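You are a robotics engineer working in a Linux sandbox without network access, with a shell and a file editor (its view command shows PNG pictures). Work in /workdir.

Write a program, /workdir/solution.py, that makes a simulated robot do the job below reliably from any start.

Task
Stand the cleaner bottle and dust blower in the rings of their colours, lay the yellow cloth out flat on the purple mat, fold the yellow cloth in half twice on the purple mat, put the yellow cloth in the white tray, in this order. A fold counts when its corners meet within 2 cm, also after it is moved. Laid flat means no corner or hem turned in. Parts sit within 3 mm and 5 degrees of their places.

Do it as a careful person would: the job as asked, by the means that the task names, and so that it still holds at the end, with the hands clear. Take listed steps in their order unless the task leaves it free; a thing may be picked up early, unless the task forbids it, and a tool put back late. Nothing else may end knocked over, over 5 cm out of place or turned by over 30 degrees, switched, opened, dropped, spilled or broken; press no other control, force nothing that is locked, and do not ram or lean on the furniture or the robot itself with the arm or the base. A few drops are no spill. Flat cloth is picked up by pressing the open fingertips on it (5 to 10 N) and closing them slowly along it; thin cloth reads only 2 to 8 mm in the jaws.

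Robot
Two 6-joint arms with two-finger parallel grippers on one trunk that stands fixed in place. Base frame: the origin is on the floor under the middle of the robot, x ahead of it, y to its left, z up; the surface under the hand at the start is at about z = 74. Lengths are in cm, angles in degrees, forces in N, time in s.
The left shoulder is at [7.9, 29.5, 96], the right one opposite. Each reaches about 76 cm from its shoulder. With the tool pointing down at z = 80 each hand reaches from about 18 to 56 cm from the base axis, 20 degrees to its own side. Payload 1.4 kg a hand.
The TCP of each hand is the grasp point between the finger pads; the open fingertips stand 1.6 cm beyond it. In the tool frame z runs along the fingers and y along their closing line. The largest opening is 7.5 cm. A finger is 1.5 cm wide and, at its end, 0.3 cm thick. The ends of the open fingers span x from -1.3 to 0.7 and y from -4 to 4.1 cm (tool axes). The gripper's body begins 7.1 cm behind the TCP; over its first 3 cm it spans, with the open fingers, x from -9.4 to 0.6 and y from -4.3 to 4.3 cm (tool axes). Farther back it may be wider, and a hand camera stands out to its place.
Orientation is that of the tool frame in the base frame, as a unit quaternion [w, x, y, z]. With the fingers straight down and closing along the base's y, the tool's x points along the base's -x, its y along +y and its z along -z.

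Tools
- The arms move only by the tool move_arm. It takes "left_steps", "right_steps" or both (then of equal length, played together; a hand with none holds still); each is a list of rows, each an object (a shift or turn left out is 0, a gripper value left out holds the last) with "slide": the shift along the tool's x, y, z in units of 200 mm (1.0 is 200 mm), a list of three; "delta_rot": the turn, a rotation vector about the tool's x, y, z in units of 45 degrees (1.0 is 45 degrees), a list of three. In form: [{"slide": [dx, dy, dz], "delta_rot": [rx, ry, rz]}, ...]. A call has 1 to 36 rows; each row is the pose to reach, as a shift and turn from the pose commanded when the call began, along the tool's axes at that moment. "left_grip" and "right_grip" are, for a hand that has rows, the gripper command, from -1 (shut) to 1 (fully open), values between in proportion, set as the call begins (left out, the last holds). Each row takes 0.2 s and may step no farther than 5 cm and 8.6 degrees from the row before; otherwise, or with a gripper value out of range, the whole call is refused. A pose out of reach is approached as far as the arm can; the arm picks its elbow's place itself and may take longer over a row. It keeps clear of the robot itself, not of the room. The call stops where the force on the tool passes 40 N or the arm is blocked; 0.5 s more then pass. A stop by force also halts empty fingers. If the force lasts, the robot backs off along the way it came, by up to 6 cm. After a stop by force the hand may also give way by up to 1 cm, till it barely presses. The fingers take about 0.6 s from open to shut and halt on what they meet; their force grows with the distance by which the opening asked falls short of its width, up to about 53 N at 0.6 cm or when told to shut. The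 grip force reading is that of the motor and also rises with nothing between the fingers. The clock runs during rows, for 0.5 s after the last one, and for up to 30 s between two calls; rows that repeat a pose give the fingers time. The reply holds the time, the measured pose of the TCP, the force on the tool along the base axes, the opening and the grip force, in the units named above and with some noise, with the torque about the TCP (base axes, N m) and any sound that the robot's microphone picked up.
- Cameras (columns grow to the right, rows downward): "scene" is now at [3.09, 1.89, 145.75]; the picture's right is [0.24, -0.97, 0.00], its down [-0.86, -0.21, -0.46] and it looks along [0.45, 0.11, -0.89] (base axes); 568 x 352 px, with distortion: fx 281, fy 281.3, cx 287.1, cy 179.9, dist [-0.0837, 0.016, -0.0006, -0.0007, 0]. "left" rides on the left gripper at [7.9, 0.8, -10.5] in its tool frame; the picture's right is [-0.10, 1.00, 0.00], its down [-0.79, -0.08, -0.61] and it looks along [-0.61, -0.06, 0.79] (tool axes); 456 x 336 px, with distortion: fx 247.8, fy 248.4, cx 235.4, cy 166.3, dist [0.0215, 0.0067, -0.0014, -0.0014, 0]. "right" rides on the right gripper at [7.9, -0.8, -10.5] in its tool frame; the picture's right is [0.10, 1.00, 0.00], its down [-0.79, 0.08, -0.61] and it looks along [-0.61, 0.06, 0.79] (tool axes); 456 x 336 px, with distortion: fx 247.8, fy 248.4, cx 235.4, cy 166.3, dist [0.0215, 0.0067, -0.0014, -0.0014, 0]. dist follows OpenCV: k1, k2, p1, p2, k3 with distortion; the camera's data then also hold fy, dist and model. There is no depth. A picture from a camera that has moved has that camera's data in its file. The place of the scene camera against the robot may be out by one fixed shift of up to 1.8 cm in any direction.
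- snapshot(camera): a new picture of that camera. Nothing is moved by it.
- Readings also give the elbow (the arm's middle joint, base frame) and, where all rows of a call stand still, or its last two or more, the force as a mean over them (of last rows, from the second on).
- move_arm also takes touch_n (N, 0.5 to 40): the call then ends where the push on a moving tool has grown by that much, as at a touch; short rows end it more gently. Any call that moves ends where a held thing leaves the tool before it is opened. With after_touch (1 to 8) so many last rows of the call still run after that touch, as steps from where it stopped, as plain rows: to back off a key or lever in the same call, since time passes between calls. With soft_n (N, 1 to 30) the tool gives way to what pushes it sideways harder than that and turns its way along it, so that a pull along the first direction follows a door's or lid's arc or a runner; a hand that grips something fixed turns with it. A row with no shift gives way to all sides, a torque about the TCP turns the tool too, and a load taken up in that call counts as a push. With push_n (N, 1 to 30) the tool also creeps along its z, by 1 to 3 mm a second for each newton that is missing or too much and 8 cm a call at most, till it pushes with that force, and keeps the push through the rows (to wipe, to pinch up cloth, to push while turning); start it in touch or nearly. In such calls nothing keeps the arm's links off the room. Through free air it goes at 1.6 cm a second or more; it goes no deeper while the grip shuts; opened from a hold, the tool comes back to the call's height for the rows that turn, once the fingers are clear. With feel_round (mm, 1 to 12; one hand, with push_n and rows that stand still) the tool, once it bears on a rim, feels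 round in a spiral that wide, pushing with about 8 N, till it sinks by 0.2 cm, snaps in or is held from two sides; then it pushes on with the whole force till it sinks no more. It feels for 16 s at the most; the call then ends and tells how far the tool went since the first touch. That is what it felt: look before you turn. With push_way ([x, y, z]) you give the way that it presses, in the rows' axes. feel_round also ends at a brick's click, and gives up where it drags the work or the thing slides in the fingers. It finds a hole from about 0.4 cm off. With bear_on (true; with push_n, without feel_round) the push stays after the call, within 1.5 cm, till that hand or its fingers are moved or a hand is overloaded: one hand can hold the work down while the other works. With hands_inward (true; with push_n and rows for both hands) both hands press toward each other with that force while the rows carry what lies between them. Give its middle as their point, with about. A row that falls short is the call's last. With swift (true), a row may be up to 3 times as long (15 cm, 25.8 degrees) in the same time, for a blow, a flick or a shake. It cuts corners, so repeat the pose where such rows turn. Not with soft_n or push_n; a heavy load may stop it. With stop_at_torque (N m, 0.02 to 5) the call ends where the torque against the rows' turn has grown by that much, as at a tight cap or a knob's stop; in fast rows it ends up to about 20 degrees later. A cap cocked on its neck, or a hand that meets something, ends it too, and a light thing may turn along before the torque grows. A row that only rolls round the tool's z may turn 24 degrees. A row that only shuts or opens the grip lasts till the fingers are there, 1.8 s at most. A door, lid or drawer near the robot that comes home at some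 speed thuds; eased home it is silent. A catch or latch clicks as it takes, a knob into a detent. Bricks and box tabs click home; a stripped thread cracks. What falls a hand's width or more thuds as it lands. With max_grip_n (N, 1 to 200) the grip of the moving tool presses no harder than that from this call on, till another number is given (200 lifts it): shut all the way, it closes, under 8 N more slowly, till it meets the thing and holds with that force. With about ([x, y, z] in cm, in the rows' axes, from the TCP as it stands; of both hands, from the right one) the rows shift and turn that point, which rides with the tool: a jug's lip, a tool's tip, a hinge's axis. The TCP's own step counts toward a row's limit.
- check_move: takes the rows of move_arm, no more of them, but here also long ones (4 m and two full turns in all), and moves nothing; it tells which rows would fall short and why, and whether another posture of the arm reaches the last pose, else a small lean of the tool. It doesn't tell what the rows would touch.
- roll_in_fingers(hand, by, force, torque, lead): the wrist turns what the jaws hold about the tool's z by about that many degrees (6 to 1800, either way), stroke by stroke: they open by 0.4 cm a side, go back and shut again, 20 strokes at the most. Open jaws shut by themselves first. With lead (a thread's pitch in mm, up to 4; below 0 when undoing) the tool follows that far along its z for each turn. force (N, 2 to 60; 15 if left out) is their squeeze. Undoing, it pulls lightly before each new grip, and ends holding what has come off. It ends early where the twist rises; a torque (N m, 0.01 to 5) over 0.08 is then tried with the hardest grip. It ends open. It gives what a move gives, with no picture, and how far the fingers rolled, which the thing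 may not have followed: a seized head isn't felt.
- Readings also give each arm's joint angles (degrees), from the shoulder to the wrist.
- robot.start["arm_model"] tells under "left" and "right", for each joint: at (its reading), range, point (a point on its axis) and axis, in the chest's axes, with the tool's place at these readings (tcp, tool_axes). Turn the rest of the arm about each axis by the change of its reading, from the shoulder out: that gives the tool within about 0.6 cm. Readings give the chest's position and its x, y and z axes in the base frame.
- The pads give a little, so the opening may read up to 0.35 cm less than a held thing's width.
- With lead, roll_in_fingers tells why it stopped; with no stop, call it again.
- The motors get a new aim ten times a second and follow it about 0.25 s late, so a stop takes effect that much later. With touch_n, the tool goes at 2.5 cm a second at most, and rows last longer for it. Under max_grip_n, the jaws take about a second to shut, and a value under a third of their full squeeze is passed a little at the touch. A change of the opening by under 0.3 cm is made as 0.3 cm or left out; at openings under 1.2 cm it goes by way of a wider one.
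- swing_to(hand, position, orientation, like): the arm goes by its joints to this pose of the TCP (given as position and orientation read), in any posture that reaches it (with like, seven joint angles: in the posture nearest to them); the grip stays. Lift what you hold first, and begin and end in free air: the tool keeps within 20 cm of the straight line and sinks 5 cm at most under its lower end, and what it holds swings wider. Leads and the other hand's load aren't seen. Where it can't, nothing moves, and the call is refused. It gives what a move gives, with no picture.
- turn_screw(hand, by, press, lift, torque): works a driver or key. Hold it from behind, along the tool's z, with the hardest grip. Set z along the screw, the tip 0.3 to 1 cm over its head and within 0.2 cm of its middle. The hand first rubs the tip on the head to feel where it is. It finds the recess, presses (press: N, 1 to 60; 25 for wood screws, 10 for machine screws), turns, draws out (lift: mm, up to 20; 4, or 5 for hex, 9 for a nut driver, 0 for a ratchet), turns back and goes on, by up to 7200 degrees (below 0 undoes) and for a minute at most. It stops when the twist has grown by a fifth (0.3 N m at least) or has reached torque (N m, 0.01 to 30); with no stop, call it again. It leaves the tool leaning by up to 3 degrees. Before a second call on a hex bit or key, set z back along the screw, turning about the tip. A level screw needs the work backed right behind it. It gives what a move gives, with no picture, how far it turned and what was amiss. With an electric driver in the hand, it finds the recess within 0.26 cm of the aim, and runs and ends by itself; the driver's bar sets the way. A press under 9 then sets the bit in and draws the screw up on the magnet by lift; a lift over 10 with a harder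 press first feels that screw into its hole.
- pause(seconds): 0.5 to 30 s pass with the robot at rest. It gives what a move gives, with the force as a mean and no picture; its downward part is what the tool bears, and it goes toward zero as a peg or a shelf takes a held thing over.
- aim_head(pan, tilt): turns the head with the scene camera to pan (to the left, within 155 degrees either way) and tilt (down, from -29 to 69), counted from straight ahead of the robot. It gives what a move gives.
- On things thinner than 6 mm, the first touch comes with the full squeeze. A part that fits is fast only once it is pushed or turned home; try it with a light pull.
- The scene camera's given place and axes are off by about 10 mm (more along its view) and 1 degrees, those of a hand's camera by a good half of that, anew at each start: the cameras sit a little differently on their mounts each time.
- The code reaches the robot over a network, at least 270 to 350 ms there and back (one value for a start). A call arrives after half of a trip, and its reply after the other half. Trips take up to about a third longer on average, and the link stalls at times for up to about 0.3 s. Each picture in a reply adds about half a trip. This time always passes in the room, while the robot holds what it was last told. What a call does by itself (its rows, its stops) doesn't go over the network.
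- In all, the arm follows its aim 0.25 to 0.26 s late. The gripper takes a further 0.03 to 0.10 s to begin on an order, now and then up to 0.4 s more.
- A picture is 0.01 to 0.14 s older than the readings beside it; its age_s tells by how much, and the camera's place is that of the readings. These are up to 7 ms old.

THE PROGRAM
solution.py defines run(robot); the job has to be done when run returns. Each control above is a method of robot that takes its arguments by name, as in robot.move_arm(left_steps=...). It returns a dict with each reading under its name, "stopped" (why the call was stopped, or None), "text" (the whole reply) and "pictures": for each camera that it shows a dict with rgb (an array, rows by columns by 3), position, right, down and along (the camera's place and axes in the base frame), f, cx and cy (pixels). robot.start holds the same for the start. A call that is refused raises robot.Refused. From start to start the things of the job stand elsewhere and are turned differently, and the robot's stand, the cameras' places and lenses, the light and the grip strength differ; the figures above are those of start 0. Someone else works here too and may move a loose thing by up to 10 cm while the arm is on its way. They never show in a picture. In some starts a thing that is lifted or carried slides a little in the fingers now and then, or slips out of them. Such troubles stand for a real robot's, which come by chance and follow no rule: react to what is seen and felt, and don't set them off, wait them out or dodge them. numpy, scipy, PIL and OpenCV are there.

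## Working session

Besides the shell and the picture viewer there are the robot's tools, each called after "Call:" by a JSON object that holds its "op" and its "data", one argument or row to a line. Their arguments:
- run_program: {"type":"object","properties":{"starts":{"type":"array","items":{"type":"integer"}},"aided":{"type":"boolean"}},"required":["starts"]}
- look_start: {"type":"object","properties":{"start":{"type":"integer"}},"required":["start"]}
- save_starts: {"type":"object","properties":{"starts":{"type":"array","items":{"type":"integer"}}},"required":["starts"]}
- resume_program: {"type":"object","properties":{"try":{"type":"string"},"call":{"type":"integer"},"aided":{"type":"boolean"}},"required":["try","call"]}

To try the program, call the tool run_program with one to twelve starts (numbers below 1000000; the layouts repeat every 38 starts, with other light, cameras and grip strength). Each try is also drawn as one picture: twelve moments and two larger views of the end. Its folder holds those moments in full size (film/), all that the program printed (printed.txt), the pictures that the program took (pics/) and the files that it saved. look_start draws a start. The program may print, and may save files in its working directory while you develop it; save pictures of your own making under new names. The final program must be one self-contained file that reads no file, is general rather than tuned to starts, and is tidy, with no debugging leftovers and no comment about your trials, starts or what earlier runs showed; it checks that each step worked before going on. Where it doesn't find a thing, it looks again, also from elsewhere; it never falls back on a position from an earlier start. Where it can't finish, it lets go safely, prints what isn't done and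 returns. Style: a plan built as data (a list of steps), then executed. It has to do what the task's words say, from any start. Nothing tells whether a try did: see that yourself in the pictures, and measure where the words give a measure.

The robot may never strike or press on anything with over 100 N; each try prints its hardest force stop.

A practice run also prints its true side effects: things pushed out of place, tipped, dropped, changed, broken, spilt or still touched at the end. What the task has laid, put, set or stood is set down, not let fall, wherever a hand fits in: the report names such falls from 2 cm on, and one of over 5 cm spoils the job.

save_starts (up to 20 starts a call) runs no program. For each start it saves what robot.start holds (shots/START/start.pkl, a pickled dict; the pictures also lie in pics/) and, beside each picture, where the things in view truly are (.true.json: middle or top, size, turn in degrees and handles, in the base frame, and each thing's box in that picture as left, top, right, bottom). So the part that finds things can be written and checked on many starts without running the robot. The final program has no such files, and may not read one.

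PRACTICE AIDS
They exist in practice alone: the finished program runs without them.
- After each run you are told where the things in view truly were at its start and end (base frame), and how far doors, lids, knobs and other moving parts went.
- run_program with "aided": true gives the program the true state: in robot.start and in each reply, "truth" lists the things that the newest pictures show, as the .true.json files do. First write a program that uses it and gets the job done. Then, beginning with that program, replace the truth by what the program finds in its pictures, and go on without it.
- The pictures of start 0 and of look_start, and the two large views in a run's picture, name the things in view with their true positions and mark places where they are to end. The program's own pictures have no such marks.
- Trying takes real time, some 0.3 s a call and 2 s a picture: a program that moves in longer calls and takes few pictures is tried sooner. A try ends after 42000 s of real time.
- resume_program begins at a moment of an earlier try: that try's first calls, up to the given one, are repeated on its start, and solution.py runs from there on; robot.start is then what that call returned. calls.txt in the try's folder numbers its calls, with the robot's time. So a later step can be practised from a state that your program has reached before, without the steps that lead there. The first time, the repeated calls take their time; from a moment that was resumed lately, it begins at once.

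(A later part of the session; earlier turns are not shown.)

```bash
cd /workdir && cat src/80_cloth.py
```

```text
# ---------------------------------------------------------------- handling the cloth

SIGN = {"left": 1, "right": -1}
PINCH = 4.0             # the opening from which the cloth is pinched up
EDGE_DEPTH = 1.45       # from an edge to the middle of a pinch that has one finger beyond it
HEM_DEPTH = 3.7         # from a hem to the middle of a pinch that has both fingers on the cloth
TIP_DEPTH = 2.8         # from a tip to the middle of a pinch that has both fingers on the cloth
INSET = 5.3             # along a hem, from its end to a pinch, so that the corner gets no crease
ROUNDS = 14             # how often the cloth is laid down anew at most, till it lies flat
EMPTY = 0.08            # the opening under which the jaws hold nothing


class Draper:
    """Pinches up the cloth, carries it over the mat and lets go of it."""

    def __init__(self, worker):
        self.worker = worker
        self.rig, self.survey, self.arms = worker.rig, worker.survey, worker.arms
        self.held = set()

    def survey_bench(self):
        """Looks at the cloth and chooses the line along which it is laid: before the robot, on the mat, clear of the tray."""
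        view = self.worker.overview()
        self.worker.locate_tray(view)
        x, y = self.survey.to_mat(np.mean([arm.linkage.base for arm in self.arms.values()], 0))
        tray = self.survey.to_mat(self.worker.tray[0])[1] - TRAY[1] / 2
        middle = min(np.clip(y, -4.5, 2), tray - SIDE / 2 - 2)
        self.origin = np.array([x - 6, middle])
        self.near = -MAT[0] / 2 - self.origin[0]
        self.wall, self.mat_side, self.robot_line, self.tray_side = np.array([-52, -MAT[1] / 2, y, tray]) - middle
        return Sheet(view, self.survey)

    def spot(self, ahead, aside):
        return self.survey.from_mat(self.origin + [ahead, aside])

    def on_bench(self, point):
        return self.survey.to_mat(point) - self.origin

    def on_mat(self, points):
        """Whether points lie on the mat or, where the tray leaves too little of it free, just beside it."""
        ahead, aside = self.on_bench(points).T
        return ahead.min() > self.near and aside.min() > min(self.mat_side, -SIDE / 2 - 2.4) and aside.max() < self.tray_side - 0.5

    def above(self, point, height, axes):
        """Fingertips at a height over a point."""
        return at(point, self.worker.table + height), axes

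    def tips(self, hand, ahead, aside, height, yaw, tilt=0.0):
        """Fingertips over a spot of the bench, tilted toward the robot; the yaw counts from its forward way, as far as the wrist turns."""
        spot = self.spot(ahead, aside)
        way = self.arms[hand].bearing_to(spot)
        axes = facing(way + np.clip(wrap(self.survey.mat_yaw + yaw - way), -105, 105), 8)
        return self.above(spot, height, turn(at(heading(self.survey.mat_yaw + 90), 0) * tilt) @ axes)

    def touching(self, point, axes, height):
        """The tool's pose that has the fingertips at a height over a point."""
        return at(point, self.worker.table + height) - TIP * axes[:, 2], axes

    def place_of(self, hand):
        return self.worker.tips(hand)[0][:2]

    def fingertips(self, hand):
        position, axes = self.arms[hand].pose
        return position + TIP * axes[:, 2]

    def height(self, hand):
        return self.fingertips(hand)[2] - self.worker.table

    def sheet(self, camera="scene", height=0.2):
        return Sheet(self.survey.look(camera), self.survey, height)

    def postures(self, hand, point, ridge, lean=8, twists=(0, 15, -15, 30, -30), both_ways=True):
        """Ways to pinch at a point so that the pinched ridge runs along a way, the best first: merit and the tool's axes."""
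        options = []
        for yaw in (0, 180)[:1 + both_ways]:
            for twist in twists:
                for tilt in {lean, -20, -8, 0, 16, 24, 31, 38, 44}:
                    axes = facing(bearing(ridge) + yaw + twist, tilt)
                    margin = self.worker.margin(hand, [self.touching(point, axes, height) for height in (0, 7)])
                    options.append((min(margin, 1.5) - 0.03 * abs(twist) - 0.01 * abs(tilt - lean) - 0.001 * yaw, axes))
        return sorted(options, key=lambda option: -option[0])

    def pair_postures(self, points, ridges, **wishes):
        """Merit and axes of the best way for both hands to pinch at once."""
        options = [[(merit, axes, self.arms[hand].balls(self.touching(points[hand], axes, 0)))
                    for merit, axes in self.postures(hand, points[hand], ridges[hand], **wishes)[:14]] for hand in HANDS]
        pairs = [((a[0], b[0], min(room_between(a[2], b[2]) - ARMS_APART, 1.5)), a[1], b[1]) for a in options[0] for b in options[1]]
        merits, *axes = max(pairs, key=lambda pair: 2 * min(pair[0]) + sum(pair[0]))
        return min(merits), dict(zip(HANDS, axes))

    def hover(self, points, axes, height=6.0, opening=PINCH):
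        """Brings the fingers over their points."""
        goals = {hand: self.touching(point, axes[hand], height) for hand, point in points.items()}
        for hand in sorted(goals, key=lambda hand: -self.worker.margin(hand, [goals[hand]])):
            if not self.worker.travel(hand, goals[hand], opening=opening, hold=1, max_grip_n=200):
                raise Setback("the hands do not get at the yellow cloth")

    def bear_down(self, hands, force, shifts=None, step=0.8, **options):
        """Keeps the fingertips pressed on the table, at rest or while they slide."""
        down = unit(np.mean([self.arms[hand].told[1].T @ -UP for hand in hands], 0))
        self.rig.move({hand: shifted(self.arms[hand].goal, at(shifts[hand], 0) if shifts else 0) for hand in hands},
                      step=step, push_n=force, push_way=down.tolist(), **options)

    def settle(self, hands, force):
        """Lowers the fingertips till they bear on what is under them."""
        for _ in range(4):
            before = {hand: self.height(hand) for hand in hands}
            self.bear_down(hands, force, hold=3)
            if all(before[hand] - self.height(hand) < 0.3 for hand in hands):
                return

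    def press(self, points, axes, force, stack=0.0):
        """Sets the fingertips down on the cloth."""
        for height, step in ((2.4, 2), (0.7, 0.8)):
            self.rig.move({hand: self.touching(points[hand], axes[hand], stack + height) for hand in points}, step=step, exact=True)
        self.settle(points, force)

    def slide(self, shifts, force=4, step=0.8):
        """Slides the pressed fingertips, and the top layer of the cloth with them; friction makes the arms trail their command."""
        goals = {hand: self.fingertips(hand)[:2] + shift for hand, shift in shifts.items()}
        ways, ahead = {hand: unit(shift) for hand, shift in shifts.items()}, {hand: -length(shift) for hand, shift in shifts.items()}
        for share in (1, 0.6, 0.6, 0.6, 0.6, 0.6, 0.6, 0.6):
            rests = {hand: (goal - self.fingertips(hand)[:2]) @ ways[hand] for hand, goal in goals.items()}
            rests = {hand: max(share * rest, 0.3) for hand, rest in rests.items() if rest > 0.15 and ahead[hand] < 2.5}
            if not rests:
                break
            self.bear_down(rests, force, {hand: rest * ways[hand] for hand, rest in rests.items()}, step, hold=1)
            ahead.update({hand: ahead[hand] + rest for hand, rest in rests.items()})
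        self.bear_down(ways, force, {hand: -0.6 * max(ahead[hand], 0) * way for hand, way in ways.items()})

    def pinch(self, points, axes, forces=(7, 10)):
        """Presses the open fingertips on the cloth and closes them along it; where that leaves them empty, harder."""
        for force in forces:
            self.press(points, axes, force)
            self.bear_down(points, force, hold=7, opening=0)
            self.held.update(points)
            if not self.worker.sweep({hand: [self.above(self.place_of(hand), 1.8, axes[hand])] for hand in points}, step=1):
                self.rig.grip(points, 0)
            points = {hand: points[hand] for hand in points if self.arms[hand].gap < EMPTY}
            if not points:
                return
            self.held.difference_update(points)
            self.rig.grip(points, PINCH + 1)
        raise Setback("the fingers came up empty")

    def pinch_tip(self, hand, sheet, index):
        """Pinches a tip of the outline after a look at it from close by."""
        tip, inward, _ = sheet.corner(index)
        axes = self.postures(hand, tip + TIP_DEPTH * inward, inward)[0][1]
        self.hover({hand: tip + TIP_DEPTH * inward}, {hand: axes})
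        sheet = self.sheet(hand)
        tip, inward, _ = sheet.corner(sheet.extreme(-inward, tip))
        self.pinch({hand: tip + TIP_DEPTH * inward}, {hand: axes})

    @staticmethod
    def hem_grips(corners, hems):
        """Where the hands pinch a hem that runs anticlockwise from the left one's corner, and the ways along it."""
        ridges = {"left": hems["left"][0], "right": hems["right"][1]}
        return {hand: corners[hand] + INSET * ridges[hand] + SIGN[hand] * HEM_DEPTH * left_of(ridges[hand]) for hand in HANDS}, ridges

    def carry(self, ways, **options):
        if not self.worker.sweep(ways, **options) or any(self.arms[hand].gap < EMPTY for hand in self.held):
            raise Setback("the yellow cloth did not come along")

    def rise(self, hands, height=8.0):
        self.held.difference_update(hands)
        self.worker.sweep({hand: [shifted(self.worker.tips(hand), up * UP) for up in (1.5, height)] for hand in hands})

    def lower(self, hands, height):
        self.worker.sweep({hand: [self.above(self.place_of(hand), height, self.worker.tips(hand)[1])] for hand in hands},
                          step=0.6, exact=True)

    def release(self, *hands):
        """Sets the fingertips on the table and opens them there, which spreads the pinched ridge."""
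        self.lower(hands, -0.2)
        self.rig.grip(hands, PINCH)
        self.rise(hands)

    def put_down(self):
        """Lays down whatever the hands still hold, and gets them clear of it."""
        holding = [hand for hand in HANDS if hand in self.held and self.arms[hand].gap >= EMPTY]
        for hand in HANDS:
            if hand not in holding and length(self.arms[hand].pose[0] - self.worker.parked(hand)[0]) > 2:
                self.rig.grip([hand], PINCH)
                self.rise([hand], max(2, 10 - self.height(hand)))
                self.worker.park(hand)
        if holding:
            middle = self.on_bench(np.mean([self.place_of(hand) for hand in holding], 0))
            shift = self.spot(*np.clip(middle, (32, self.wall + 28), (52, self.tray_side - 18))) - self.spot(*middle)
            self.worker.sweep({hand: [self.above(self.place_of(hand) + shift, height, self.worker.tips(hand)[1])
                                      for height in (max(self.height(hand), 7), 2)] for hand in holding})
            self.release(*holding)
        self.held.clear()

    def apart(self):
        return length(self.place_of("left") - self.place_of("right"))

    def carry_pair(self, stations, **options):
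        """Carries the cloth between both hands; a station gives ahead, aside, height, their distance, their yaw inward and maybe a tilt."""
        self.carry({hand: [self.tips(hand, ahead, aside + sign * span / 2, height, -sign * yaw, *tilt)
                           for ahead, aside, height, span, yaw, *tilt in stations] for hand, sign in SIGN.items()}, **options)

    def middle(self):
        return self.on_bench((self.place_of("left") + self.place_of("right")) / 2)


class Spreader(Draper):
    """Lays the cloth out flat."""

    def trail(self):
        """Lets the cloth hang from the right hand and trails it over the bench; a corner ends farthest from the hand."""
        start = np.array([38.0, min(self.tray_side - 11, 17)])
        way = heading(-math.degrees(math.asin(min((start[1] - self.wall - 11) / 54, 1))))
        start[0] -= 14 * way[0]
        lifted = (self.on_bench(self.place_of("right")) + start) / 2
        self.carry({"right": [self.tips("right", *lifted, 36, 30), self.tips("right", *start, 52, 60)]}, step=2.8, hold=4)
        self.carry({"right": [self.tips("right", *(start + far * way), height, yaw)
                              for far, height, yaw in ((1, 47, 60), (38, 8, 50), (54, 3, 45))]})

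    def fetch(self, sheet, index):
        """Lifts the cloth with the left hand and lays it where the right one gets at it."""
        self.pinch_tip("left", sheet, index)
        here = self.on_bench(self.place_of("left"))
        self.carry({"left": [self.tips("left", *here, 20, -20), self.tips("left", 34, min(here[1], 12), 46, -30),
                             self.tips("left", 34, 6, 30, -30), self.tips("left", 36, -10, 3, -40)]})
        self.release("left")

    def reachable_tips(self, hand, sheet):
        return [index for index in sheet.tips() if self.postures(hand, *sheet.corner(index)[:2])[0][0] > 0.6]

    def lay_forward(self, span):
        """Hangs the cloth up near the robot and lays it down away from it: its free hem ends near and clean."""
        near, aside = max(self.near + 2, 25), min(self.tray_side - 12 - span / 2, 0)
        half_way = (self.middle() + [near + 6, aside]) / 2
        self.carry_pair([(*half_way, 18, min(span, self.apart()) - 1, 45), (near + 3, aside, 39, span - 0.5, 45),
                         (near, aside, 37, span, 45)], hold=4)
        self.carry_pair([(near, aside, 34, span, 45), (near + 27, aside, 7, span, 30), (62, aside, 2, span, 10),
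                         (63, aside, 1.5, span - 0.6, 10)])
        self.release(*HANDS)

    def lay_backward(self, span):
        """Hangs the cloth up far from the robot, lays it down toward it with the held hem tilted ahead, and strokes that out."""
        end = max(self.near + 11, 35.5)
        half_way = (self.middle() + [58, 0]) / 2
        self.carry_pair([(*half_way, 20, span - 0.3, 90), (60, 0, 37, span, 90), (68, 0, 37, span, 90)], hold=4)
        self.carry_pair([(67, 0, 32, span, 90), (end + 7, 0, 7, span, 90, 30), (end, 0, 3.5, span, 90, 30)])
        self.carry_pair([(end + 1, 0, 1, span - 0.3, 90, 30), (end + 1.3, 0, 0.6, span - 0.3, 90)], step=0.8, exact=True)
        self.bear_down(HANDS, 5, hold=3)
        self.bear_down(HANDS, 5, hold=5, opening=PINCH + 0.6)
        self.slide({hand: self.spot(-4.5, 0.6 * sign) - self.spot(0, 0) for hand, sign in SIGN.items()})
        self.rise(HANDS)

    def open_out(self, sheet, attempt):
        """Gets a corner of the heap into the right hand, a shoulder into the left one, and lays the cloth down by them."""
        tips = self.reachable_tips("right", sheet)
        if not tips:
            tips = self.reachable_tips("left", sheet)
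            if not tips:
                raise Setback("no hand gets at the yellow cloth")
            return self.fetch(sheet, tips[attempt % len(tips)])
        index = tips[attempt % len(tips)]
        for last in (False, True):
            self.pinch_tip("right", sheet, index)
            self.trail()
            sheet, held = self.sheet(), self.place_of("right")
            distances = length(sheet.points - held)
            index = distances.argmax()
            if last or distances[index] > DIAGONAL - 9:
                break
            self.release("right")
        options = []
        for side in (1, -1):
            way = side * left_of(unit(sheet.points[index] - held))
            shoulder = sheet.points[np.where((distances > 25) & (distances < SIDE), sheet.points @ way, -np.inf).argmax()]
            along = unit(held - shoulder)
            point = shoulder - 2.4 * way + 1.5 * along
            merit, axes = self.postures("left", point, along)[0]
            options.append((min((shoulder - held) @ way, 10) + 3 * merit, point, axes))
        _, point, axes = max(options, key=lambda option: option[0])
        self.hover({"left": point}, {"left": axes})
        self.pinch({"left": point}, {"left": axes})
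        self.lay_forward(self.apart())

    def hems_of(self, sheet):
        """Stretches of the outline that may be whole hems, the cleanest first: their flaw and the indices of their ends."""
        tips, found = sheet.tips(), []
        for first in tips:
            for last in tips:
                span = length(sheet.points[first] - sheet.points[last])
                if 24 < span < SIDE + 2 and sheet.bulge(first, last) < 6:
                    angles = sum(max(abs(sheet.corner(index)[2] - 95) - 15, 0) for index in (first, last))
                    found.append((max(SIDE - 2 - span, 0) + max(sheet.bulge(first, last) - 1.6, 0) + angles / 10, first, last))
        return sorted(found)

    def lay_by_clean_hem(self, sheet):
        """Lays the cloth down by a clean hem, if there is one that the hands get at."""
        for flaw, *ends in self.hems_of(sheet):
            corners = dict(zip(HANDS, sheet.points[ends]))
            hems = {hand: sheet.hems(index, 8) for hand, index in zip(HANDS, ends)}
            if flaw >= 1:
                break
            points, ridges = self.hem_grips(corners, hems)
            merit, axes = self.pair_postures(points, ridges, twists=(0, 12, -12), both_ways=False)
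            if merit > 0:
                self.hover(points, axes, 4)
                self.pinch(points, axes)
                self.lay_backward(min(self.apart() + 1.5, SIDE - 2 * INSET + 0.3))
                return True
        return False

    def lay_by_tips(self, sheet):
        """Lays the cloth down by the best two neighbouring tips that the hands get at."""
        options = []
        for flaw, *ends in self.hems_of(sheet)[:5]:
            ends.sort(key=lambda index: -self.on_bench(sheet.points[index])[1])
            tips, ridges, _ = (dict(zip(HANDS, values)) for values in zip(*map(sheet.corner, ends)))
            merit, axes = self.pair_postures({hand: tips[hand] + TIP_DEPTH * ridges[hand] for hand in HANDS}, ridges,
                                             twists=(0, 25, -25, 50, -50, 75, -75))
            if merit > -1:
                options.append((flaw - 2 * merit, tips, ridges, axes))
        if not options:
            return False
        _, tips, ridges, axes = min(options, key=lambda option: option[0])
        points = {}
        for hand in HANDS:
            self.hover({hand: tips[hand] + TIP_DEPTH * ridges[hand]}, axes)
            close = self.sheet(hand)
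            points[hand] = close.points[close.extreme(-ridges[hand], tips[hand])] + TIP_DEPTH * ridges[hand]
        self.pinch(points, axes)
        self.lay_forward(min(self.apart() + 1, SIDE - 1.4 * TIP_DEPTH))
        return True

    def is_flat(self, sheet):
        """Whether the cloth lies flat on the mat, where it can be folded."""
        quad = Quad(sheet, self.survey.mat_yaw)
        ahead, aside = self.on_bench(quad.middle)
        return (quad.measures(SIDE, SIDE, 1.1) and quad.ragged < 1.0 and quad.blunt < 1.3 and self.on_mat(quad.corners) and
                40 < ahead < 51 and abs(aside) < 4 and abs(wrap(bearing(quad.ahead) - self.survey.mat_yaw)) < 12)

    def spread(self):
        heaps = 0
        for _ in range(ROUNDS):
            try:
                sheet = self.survey_bench()
                if self.is_flat(sheet):
                    return
                if not (sheet.share > 0.6 and (self.lay_by_clean_hem(sheet) or self.lay_by_tips(sheet))):
                    heaps += 1
                    self.open_out(sheet, heaps - 1)
            except Setback:
                self.put_down()
        raise Trouble("the yellow cloth does not lie flat")
```

```bash
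cd /workdir && cat src/85_fold.py src/90_plan.py
```

```text
HALF = 17.7                 # the width of a folded half
BARE = 0.6                  # how far the lower hem is to stand out, so that a pinch takes both layers
FIRST_WAY = 50              # the first fold is laid askew, so that both arms get at the line of the second
SECOND_WAY = 145            # the way in which the second fold is laid
GATHER = 4.5                # the opening from which a fold's line is pinched up
FIRM = 10                   # the push that keeps both fingertips from slipping on the cloth
SCOOP = 2.8                 # the opening that takes all layers between the fingers


class Folder(Draper):
    """Folds the flat cloth twice and draws it into the tray."""

    def lying(self, way, depth, width, leeway, what):
        """The edges of the cloth, if it lies on the mat with these measures along a way and across it."""
        quad = Quad(self.survey_bench(), self.survey.mat_yaw + way)
        inner = quad.corners + 0.4 * leeway * unit(quad.middle - quad.corners)
        if not (quad.measures(depth, width, leeway) and quad.ragged < leeway + 0.3 and self.on_mat(inner)):
            raise Setback(f"the yellow cloth does not lie {what} on the mat")
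        return quad

    @staticmethod
    def stations(grip, middle, ahead, end, way, tilt):
        """Fingertips on the way that lifts a fold's line, turns it and lays it down at an end, the hems trailing."""
        (point, axes), rows = grip, []
        point = point + 0.1 * unit(point - middle)
        hung = end - 22 * way
        for place, height, turned, tilted in ((middle, 10, 0, 0), ((2 * middle + hung) / 3, 18, 0.3, 0), (hung, 21.5, 1, 0),
                                              (end - 21 * way, 17, 1, 0.3), (end - 8.5 * way, 5, 1, 1), (end - way, 2, 1, 1),
                                              (end, 1.5, 1, 1)):
            spin = turn(UP * turned * wrap(bearing(way) - bearing(ahead)))
            rows.append((place + spin[:2, :2] @ (point - middle), height, turn(at(left_of(way), 0) * tilt * tilted) @ spin @ axes))
        return rows

    def fold(self, ahead, end, way, tilt):
        """Lifts the cloth by the line that both hands hold; the half that lay ahead of it comes to lie underneath."""
        middle = np.mean([self.place_of(hand) for hand in HANDS], 0)
        ways = {hand: [self.above(*row) for row in self.stations((self.place_of(hand), self.worker.tips(hand)[1]), middle, ahead, end, way, tilt)]
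                for hand in HANDS}
        self.carry({hand: rows[:3] for hand, rows in ways.items()}, step=2, hold=2)
        self.carry({hand: rows[3:] for hand, rows in ways.items()}, step=1.6, hold=1)
        self.rig.grip(HANDS, 3)
        self.worker.sweep({hand: [shifted(rows[-1], at(way * tilt / 10, 2))] for hand, rows in ways.items()}, step=1.5)
        self.rise(HANDS)

    def hem_misses(self, quad, aside):
        """How far the upper half is to go toward the fold, at a distance right and left of its middle."""
        middle = quad.corners[[0, 3]].mean(0)
        self.hover({"right": middle}, {"right": facing(bearing(quad.ahead), 25)}, 5)
        bare = bare_hem(self.survey.look("right"), self.worker.table + 0.2, middle, quad.ahead, (-aside, aside))
        if bare is None:
            bare = np.minimum(2 * (HALF - 0.2 - quad.sides[[0, 2]]), -0.1)
        return dict(zip(("right", "left"), BARE - bare))

    def match_hems(self):
        """Slides the upper half of the first fold till the lower hem stands out evenly and by very little."""
        aside = SIDE / 2 - 5
        for attempt in range(6):
            quad = self.lying(FIRST_WAY, HALF + 0.5, SIDE + 0.5, 3.5, "folded")
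            misses = self.hem_misses(quad, aside)
            slack = 1 + attempt / 6
            if abs(misses["left"] + misses["right"]) < 0.3 * slack and abs(misses["left"] - misses["right"]) < 0.5 * slack:
                return
            hem, fold = quad.corners[[0, 3]].mean(0), quad.corners[1:3].mean(0)
            depth = (fold - hem) @ quad.ahead - 4 if max(misses.values(), key=abs) > 0 else 6
            points = {hand: hem + depth * quad.ahead + sign * aside * quad.left for hand, sign in SIGN.items()}
            axes = {hand: self.worker.reaching(hand, self.above(points[hand] + 3 * quad.ahead, 0, facing(bearing(-quad.left), 8)))[1]
                    for hand in HANDS}
            self.hover(points, axes, 3.5, opening=0)
            self.press(points, axes, 4, 0.3)
            self.slide({hand: (miss + 0.25 * np.sign(miss)) * quad.ahead for hand, miss in misses.items() if abs(miss) > 0.12})
            self.rise(HANDS, 5)
        raise Setback("the hems of the yellow cloth do not meet")

    def fold_once(self):
        """Lifts the cloth by its middle line, lays it down folded and matches its hems."""
        quad = self.lying(0, SIDE, SIDE, 1.6, "flat")
        points = {"left": quad.corners[2:].mean(0) - 1.5 * quad.left, "right": quad.corners[:2].mean(0) + 1.5 * quad.left}
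        axes = {hand: facing(bearing(-sign * quad.left), 8) for hand, sign in SIGN.items()}
        self.hover(points, axes, 4, GATHER)
        self.pinch(points, axes, (FIRM, FIRM))
        way = heading(self.survey.mat_yaw + FIRST_WAY)
        middle = self.spot(max(41.5, self.near + 20), min(self.robot_line + 4, self.tray_side - 20))
        self.fold(quad.ahead, middle + (HALF / 2 - 1.2) * way, way, 0)
        self.match_hems()
        self.lying(FIRST_WAY, HALF, SIDE, 1.7, "folded")

    def edge_near(self, hand, place, inward, axes, opening):
        """The point of an edge that a hand finds near a place when it hovers there."""
        self.hover({hand: place}, {hand: axes}, 4, opening)
        sheet = self.sheet(hand, 0.15)
        return place + inward * np.mean([sheet.edge_offset(place + aside * left_of(inward), inward, 2.5) for aside in (-4, 4)])

    def pinch_layers(self, hand, place, inward, axes, depths):
        """Pinches both layers of the strip with the fingertips' lowest corners just inside of its edge."""
        edge = self.edge_near(hand, place, inward, axes, GATHER)
        corner = 0.7 * np.sign(-axes[2, 0]) * axes[:2, 0]
        for depth in depths:
            self.press({hand: edge + depth * inward - corner}, {hand: axes}, FIRM, 0.3)
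            self.bear_down([hand], FIRM, hold=7, opening=0)
            if self.arms[hand].gap >= EMPTY:
                return self.held.add(hand)
            self.worker.sweep({hand: [self.above(self.place_of(hand) - inward, 2, axes)]})
            self.rig.grip([hand], GATHER)
        raise Setback("the fingers came up empty")

    def fold_twice(self):
        """Pinches the strip across its middle, at the lower hem that stands out and at the fold, and lays it down by that line."""
        quad = self.lying(FIRST_WAY, HALF, SIDE, 1.7, "folded")
        yaw, spine = bearing(quad.ahead), quad.corners[1:3].mean(0)
        self.pinch_layers("right", quad.corners[[0, 3]].mean(0), quad.ahead, facing(yaw, 30), (0.22, 0.42, 0.65))
        axes = max(facing(yaw, -20), facing(yaw + 180, 20), key=lambda axes: min(self.arms["left"].slack(self.touching(spine, axes, 4)), 4))
        self.pinch_layers("left", spine, -quad.ahead, axes, (0.6, 1.2))
        end = self.spot(41, min(self.robot_line + 6, self.tray_side - 22))
        self.fold(quad.left, end, heading(self.survey.mat_yaw + SECOND_WAY), 30)
        self.lying(SECOND_WAY, HALF, HALF, 2.2, "folded twice")

    def in_compartment(self):
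        """Whether the folded cloth lies in the tray's large compartment."""
        middle, yaw = self.worker.in_tray(CLOTH_SPOT), self.worker.tray[1]
        quad = Quad(Sheet(self.worker.overview(), self.survey, TRAY_FLOOR + 0.4), yaw)
        inside = np.abs((quad.corners - middle[:2]) @ turn([0, 0, yaw])[:2, :2]).max() < COMPARTMENT / 2 + 0.5
        return inside and quad.measures(HALF, HALF, 2.8)

    @staticmethod
    def leading(way, tilt):
        """Tool axes for a hand that leads along a way with one finger above the other."""
        return turn(at(heading(way + 90), 0) * tilt) @ facing(way - 90)

    def scoop(self, quad):
        """Slips the lower finger under the last fold and shuts the jaws on all layers; gives how far in they hold."""
        edge, way, axes = quad.corners[1:3].mean(0), quad.ahead, self.leading(bearing(quad.ahead), 57)
        lower = axes[:, 1] * (SCOOP / 2 + 0.3)
        start = edge + 1.3 * way - lower[:2]
        self.hover({"left": start + way}, {"left": axes}, 5, SCOOP)
        self.press({"left": start}, {"left": axes}, 3, -lower[2])
        self.slide({"left": -3.3 * way}, 3, step=0.2)
        self.rig.grip(["left"], 0)
        self.held.add("left")
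        return (edge - self.fingertips("left")[:2]) @ way

    def draw_into_tray(self):
        """Draws the cloth by its last fold over the tray's rim, so that its layers stay together."""
        worker, quad = self.worker, self.lying(SECOND_WAY, HALF, HALF, 2.2, "folded twice")
        end = HALF / 2 - self.scoop(quad)
        first, last = bearing(quad.ahead), worker.tray[1] + 90
        way = [self.above(self.place_of("left") + 5 * unit(quad.ahead + heading(last)), 3, self.leading(first + wrap(last - first) / 4, 52))]
        way += [(worker.in_tray((CLOTH_SPOT[0], aside), height), self.leading(last + askew, tilt))
                for aside, height, askew, tilt in ((-19, 5, 15, 48), (-12, 5.5, 5, 46), (end - 8, 4.5, 0, 44), (end, 2.4, 0, 38))]
        self.carry({"left": way}, step=1.2, hold=1)
        self.rig.grip(["left"], 2)
        worker.sweep({"left": [shifted(way[-1], at(3.3 * heading(last), 2.8))]}, step=0.8)
        self.rise(["left"])
        if not self.in_compartment():
            raise Setback("the yellow cloth does not lie folded in the tray")


# ---------------------------------------------------------------- the plan

# What is to be done, by whom and how, and how many steps to go back after a setback.
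Step = collections.namedtuple("Step", "words hand act arguments back")
PLAN = [Step("stand the cleaner bottle in the blue ring", Stander, Stander.stand, (BOTTLE,), 0),
        Step("stand the dust blower in the red ring", Stander, Stander.stand, (BLOWER,), 0),
        Step("lay the yellow cloth flat on the mat", Spreader, Spreader.spread, (), 0),
        Step("fold the yellow cloth in half", Folder, Folder.fold_once, (), 1),
        Step("fold the yellow cloth in half again", Folder, Folder.fold_twice, (), 2),
        Step("put the yellow cloth in the tray", Folder, Folder.draw_into_tray, (), 3)]
SETBACKS = 4


def run(robot):
    worker = Worker(robot)
    crafts = {kind: kind(worker) for kind in (Stander, Spreader, Folder)}
    done, setbacks = 0, 0
    try:
        worker.calibrate()
        while done < len(PLAN):
            step = PLAN[done]
            try:
                getattr(crafts[step.hand], step.act.__name__)(*step.arguments)
                done += 1
            except Setback as setback:
                crafts[step.hand].put_down()
                setbacks += 1
                if setbacks > SETBACKS:
                    raise Trouble(setback)
                done -= step.back
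    except (Trouble, robot.Refused) as trouble:
        print(f"Stopped: {trouble}. Not done: {'; '.join(step.words for step in PLAN[done:])}.")
    worker.park()
```

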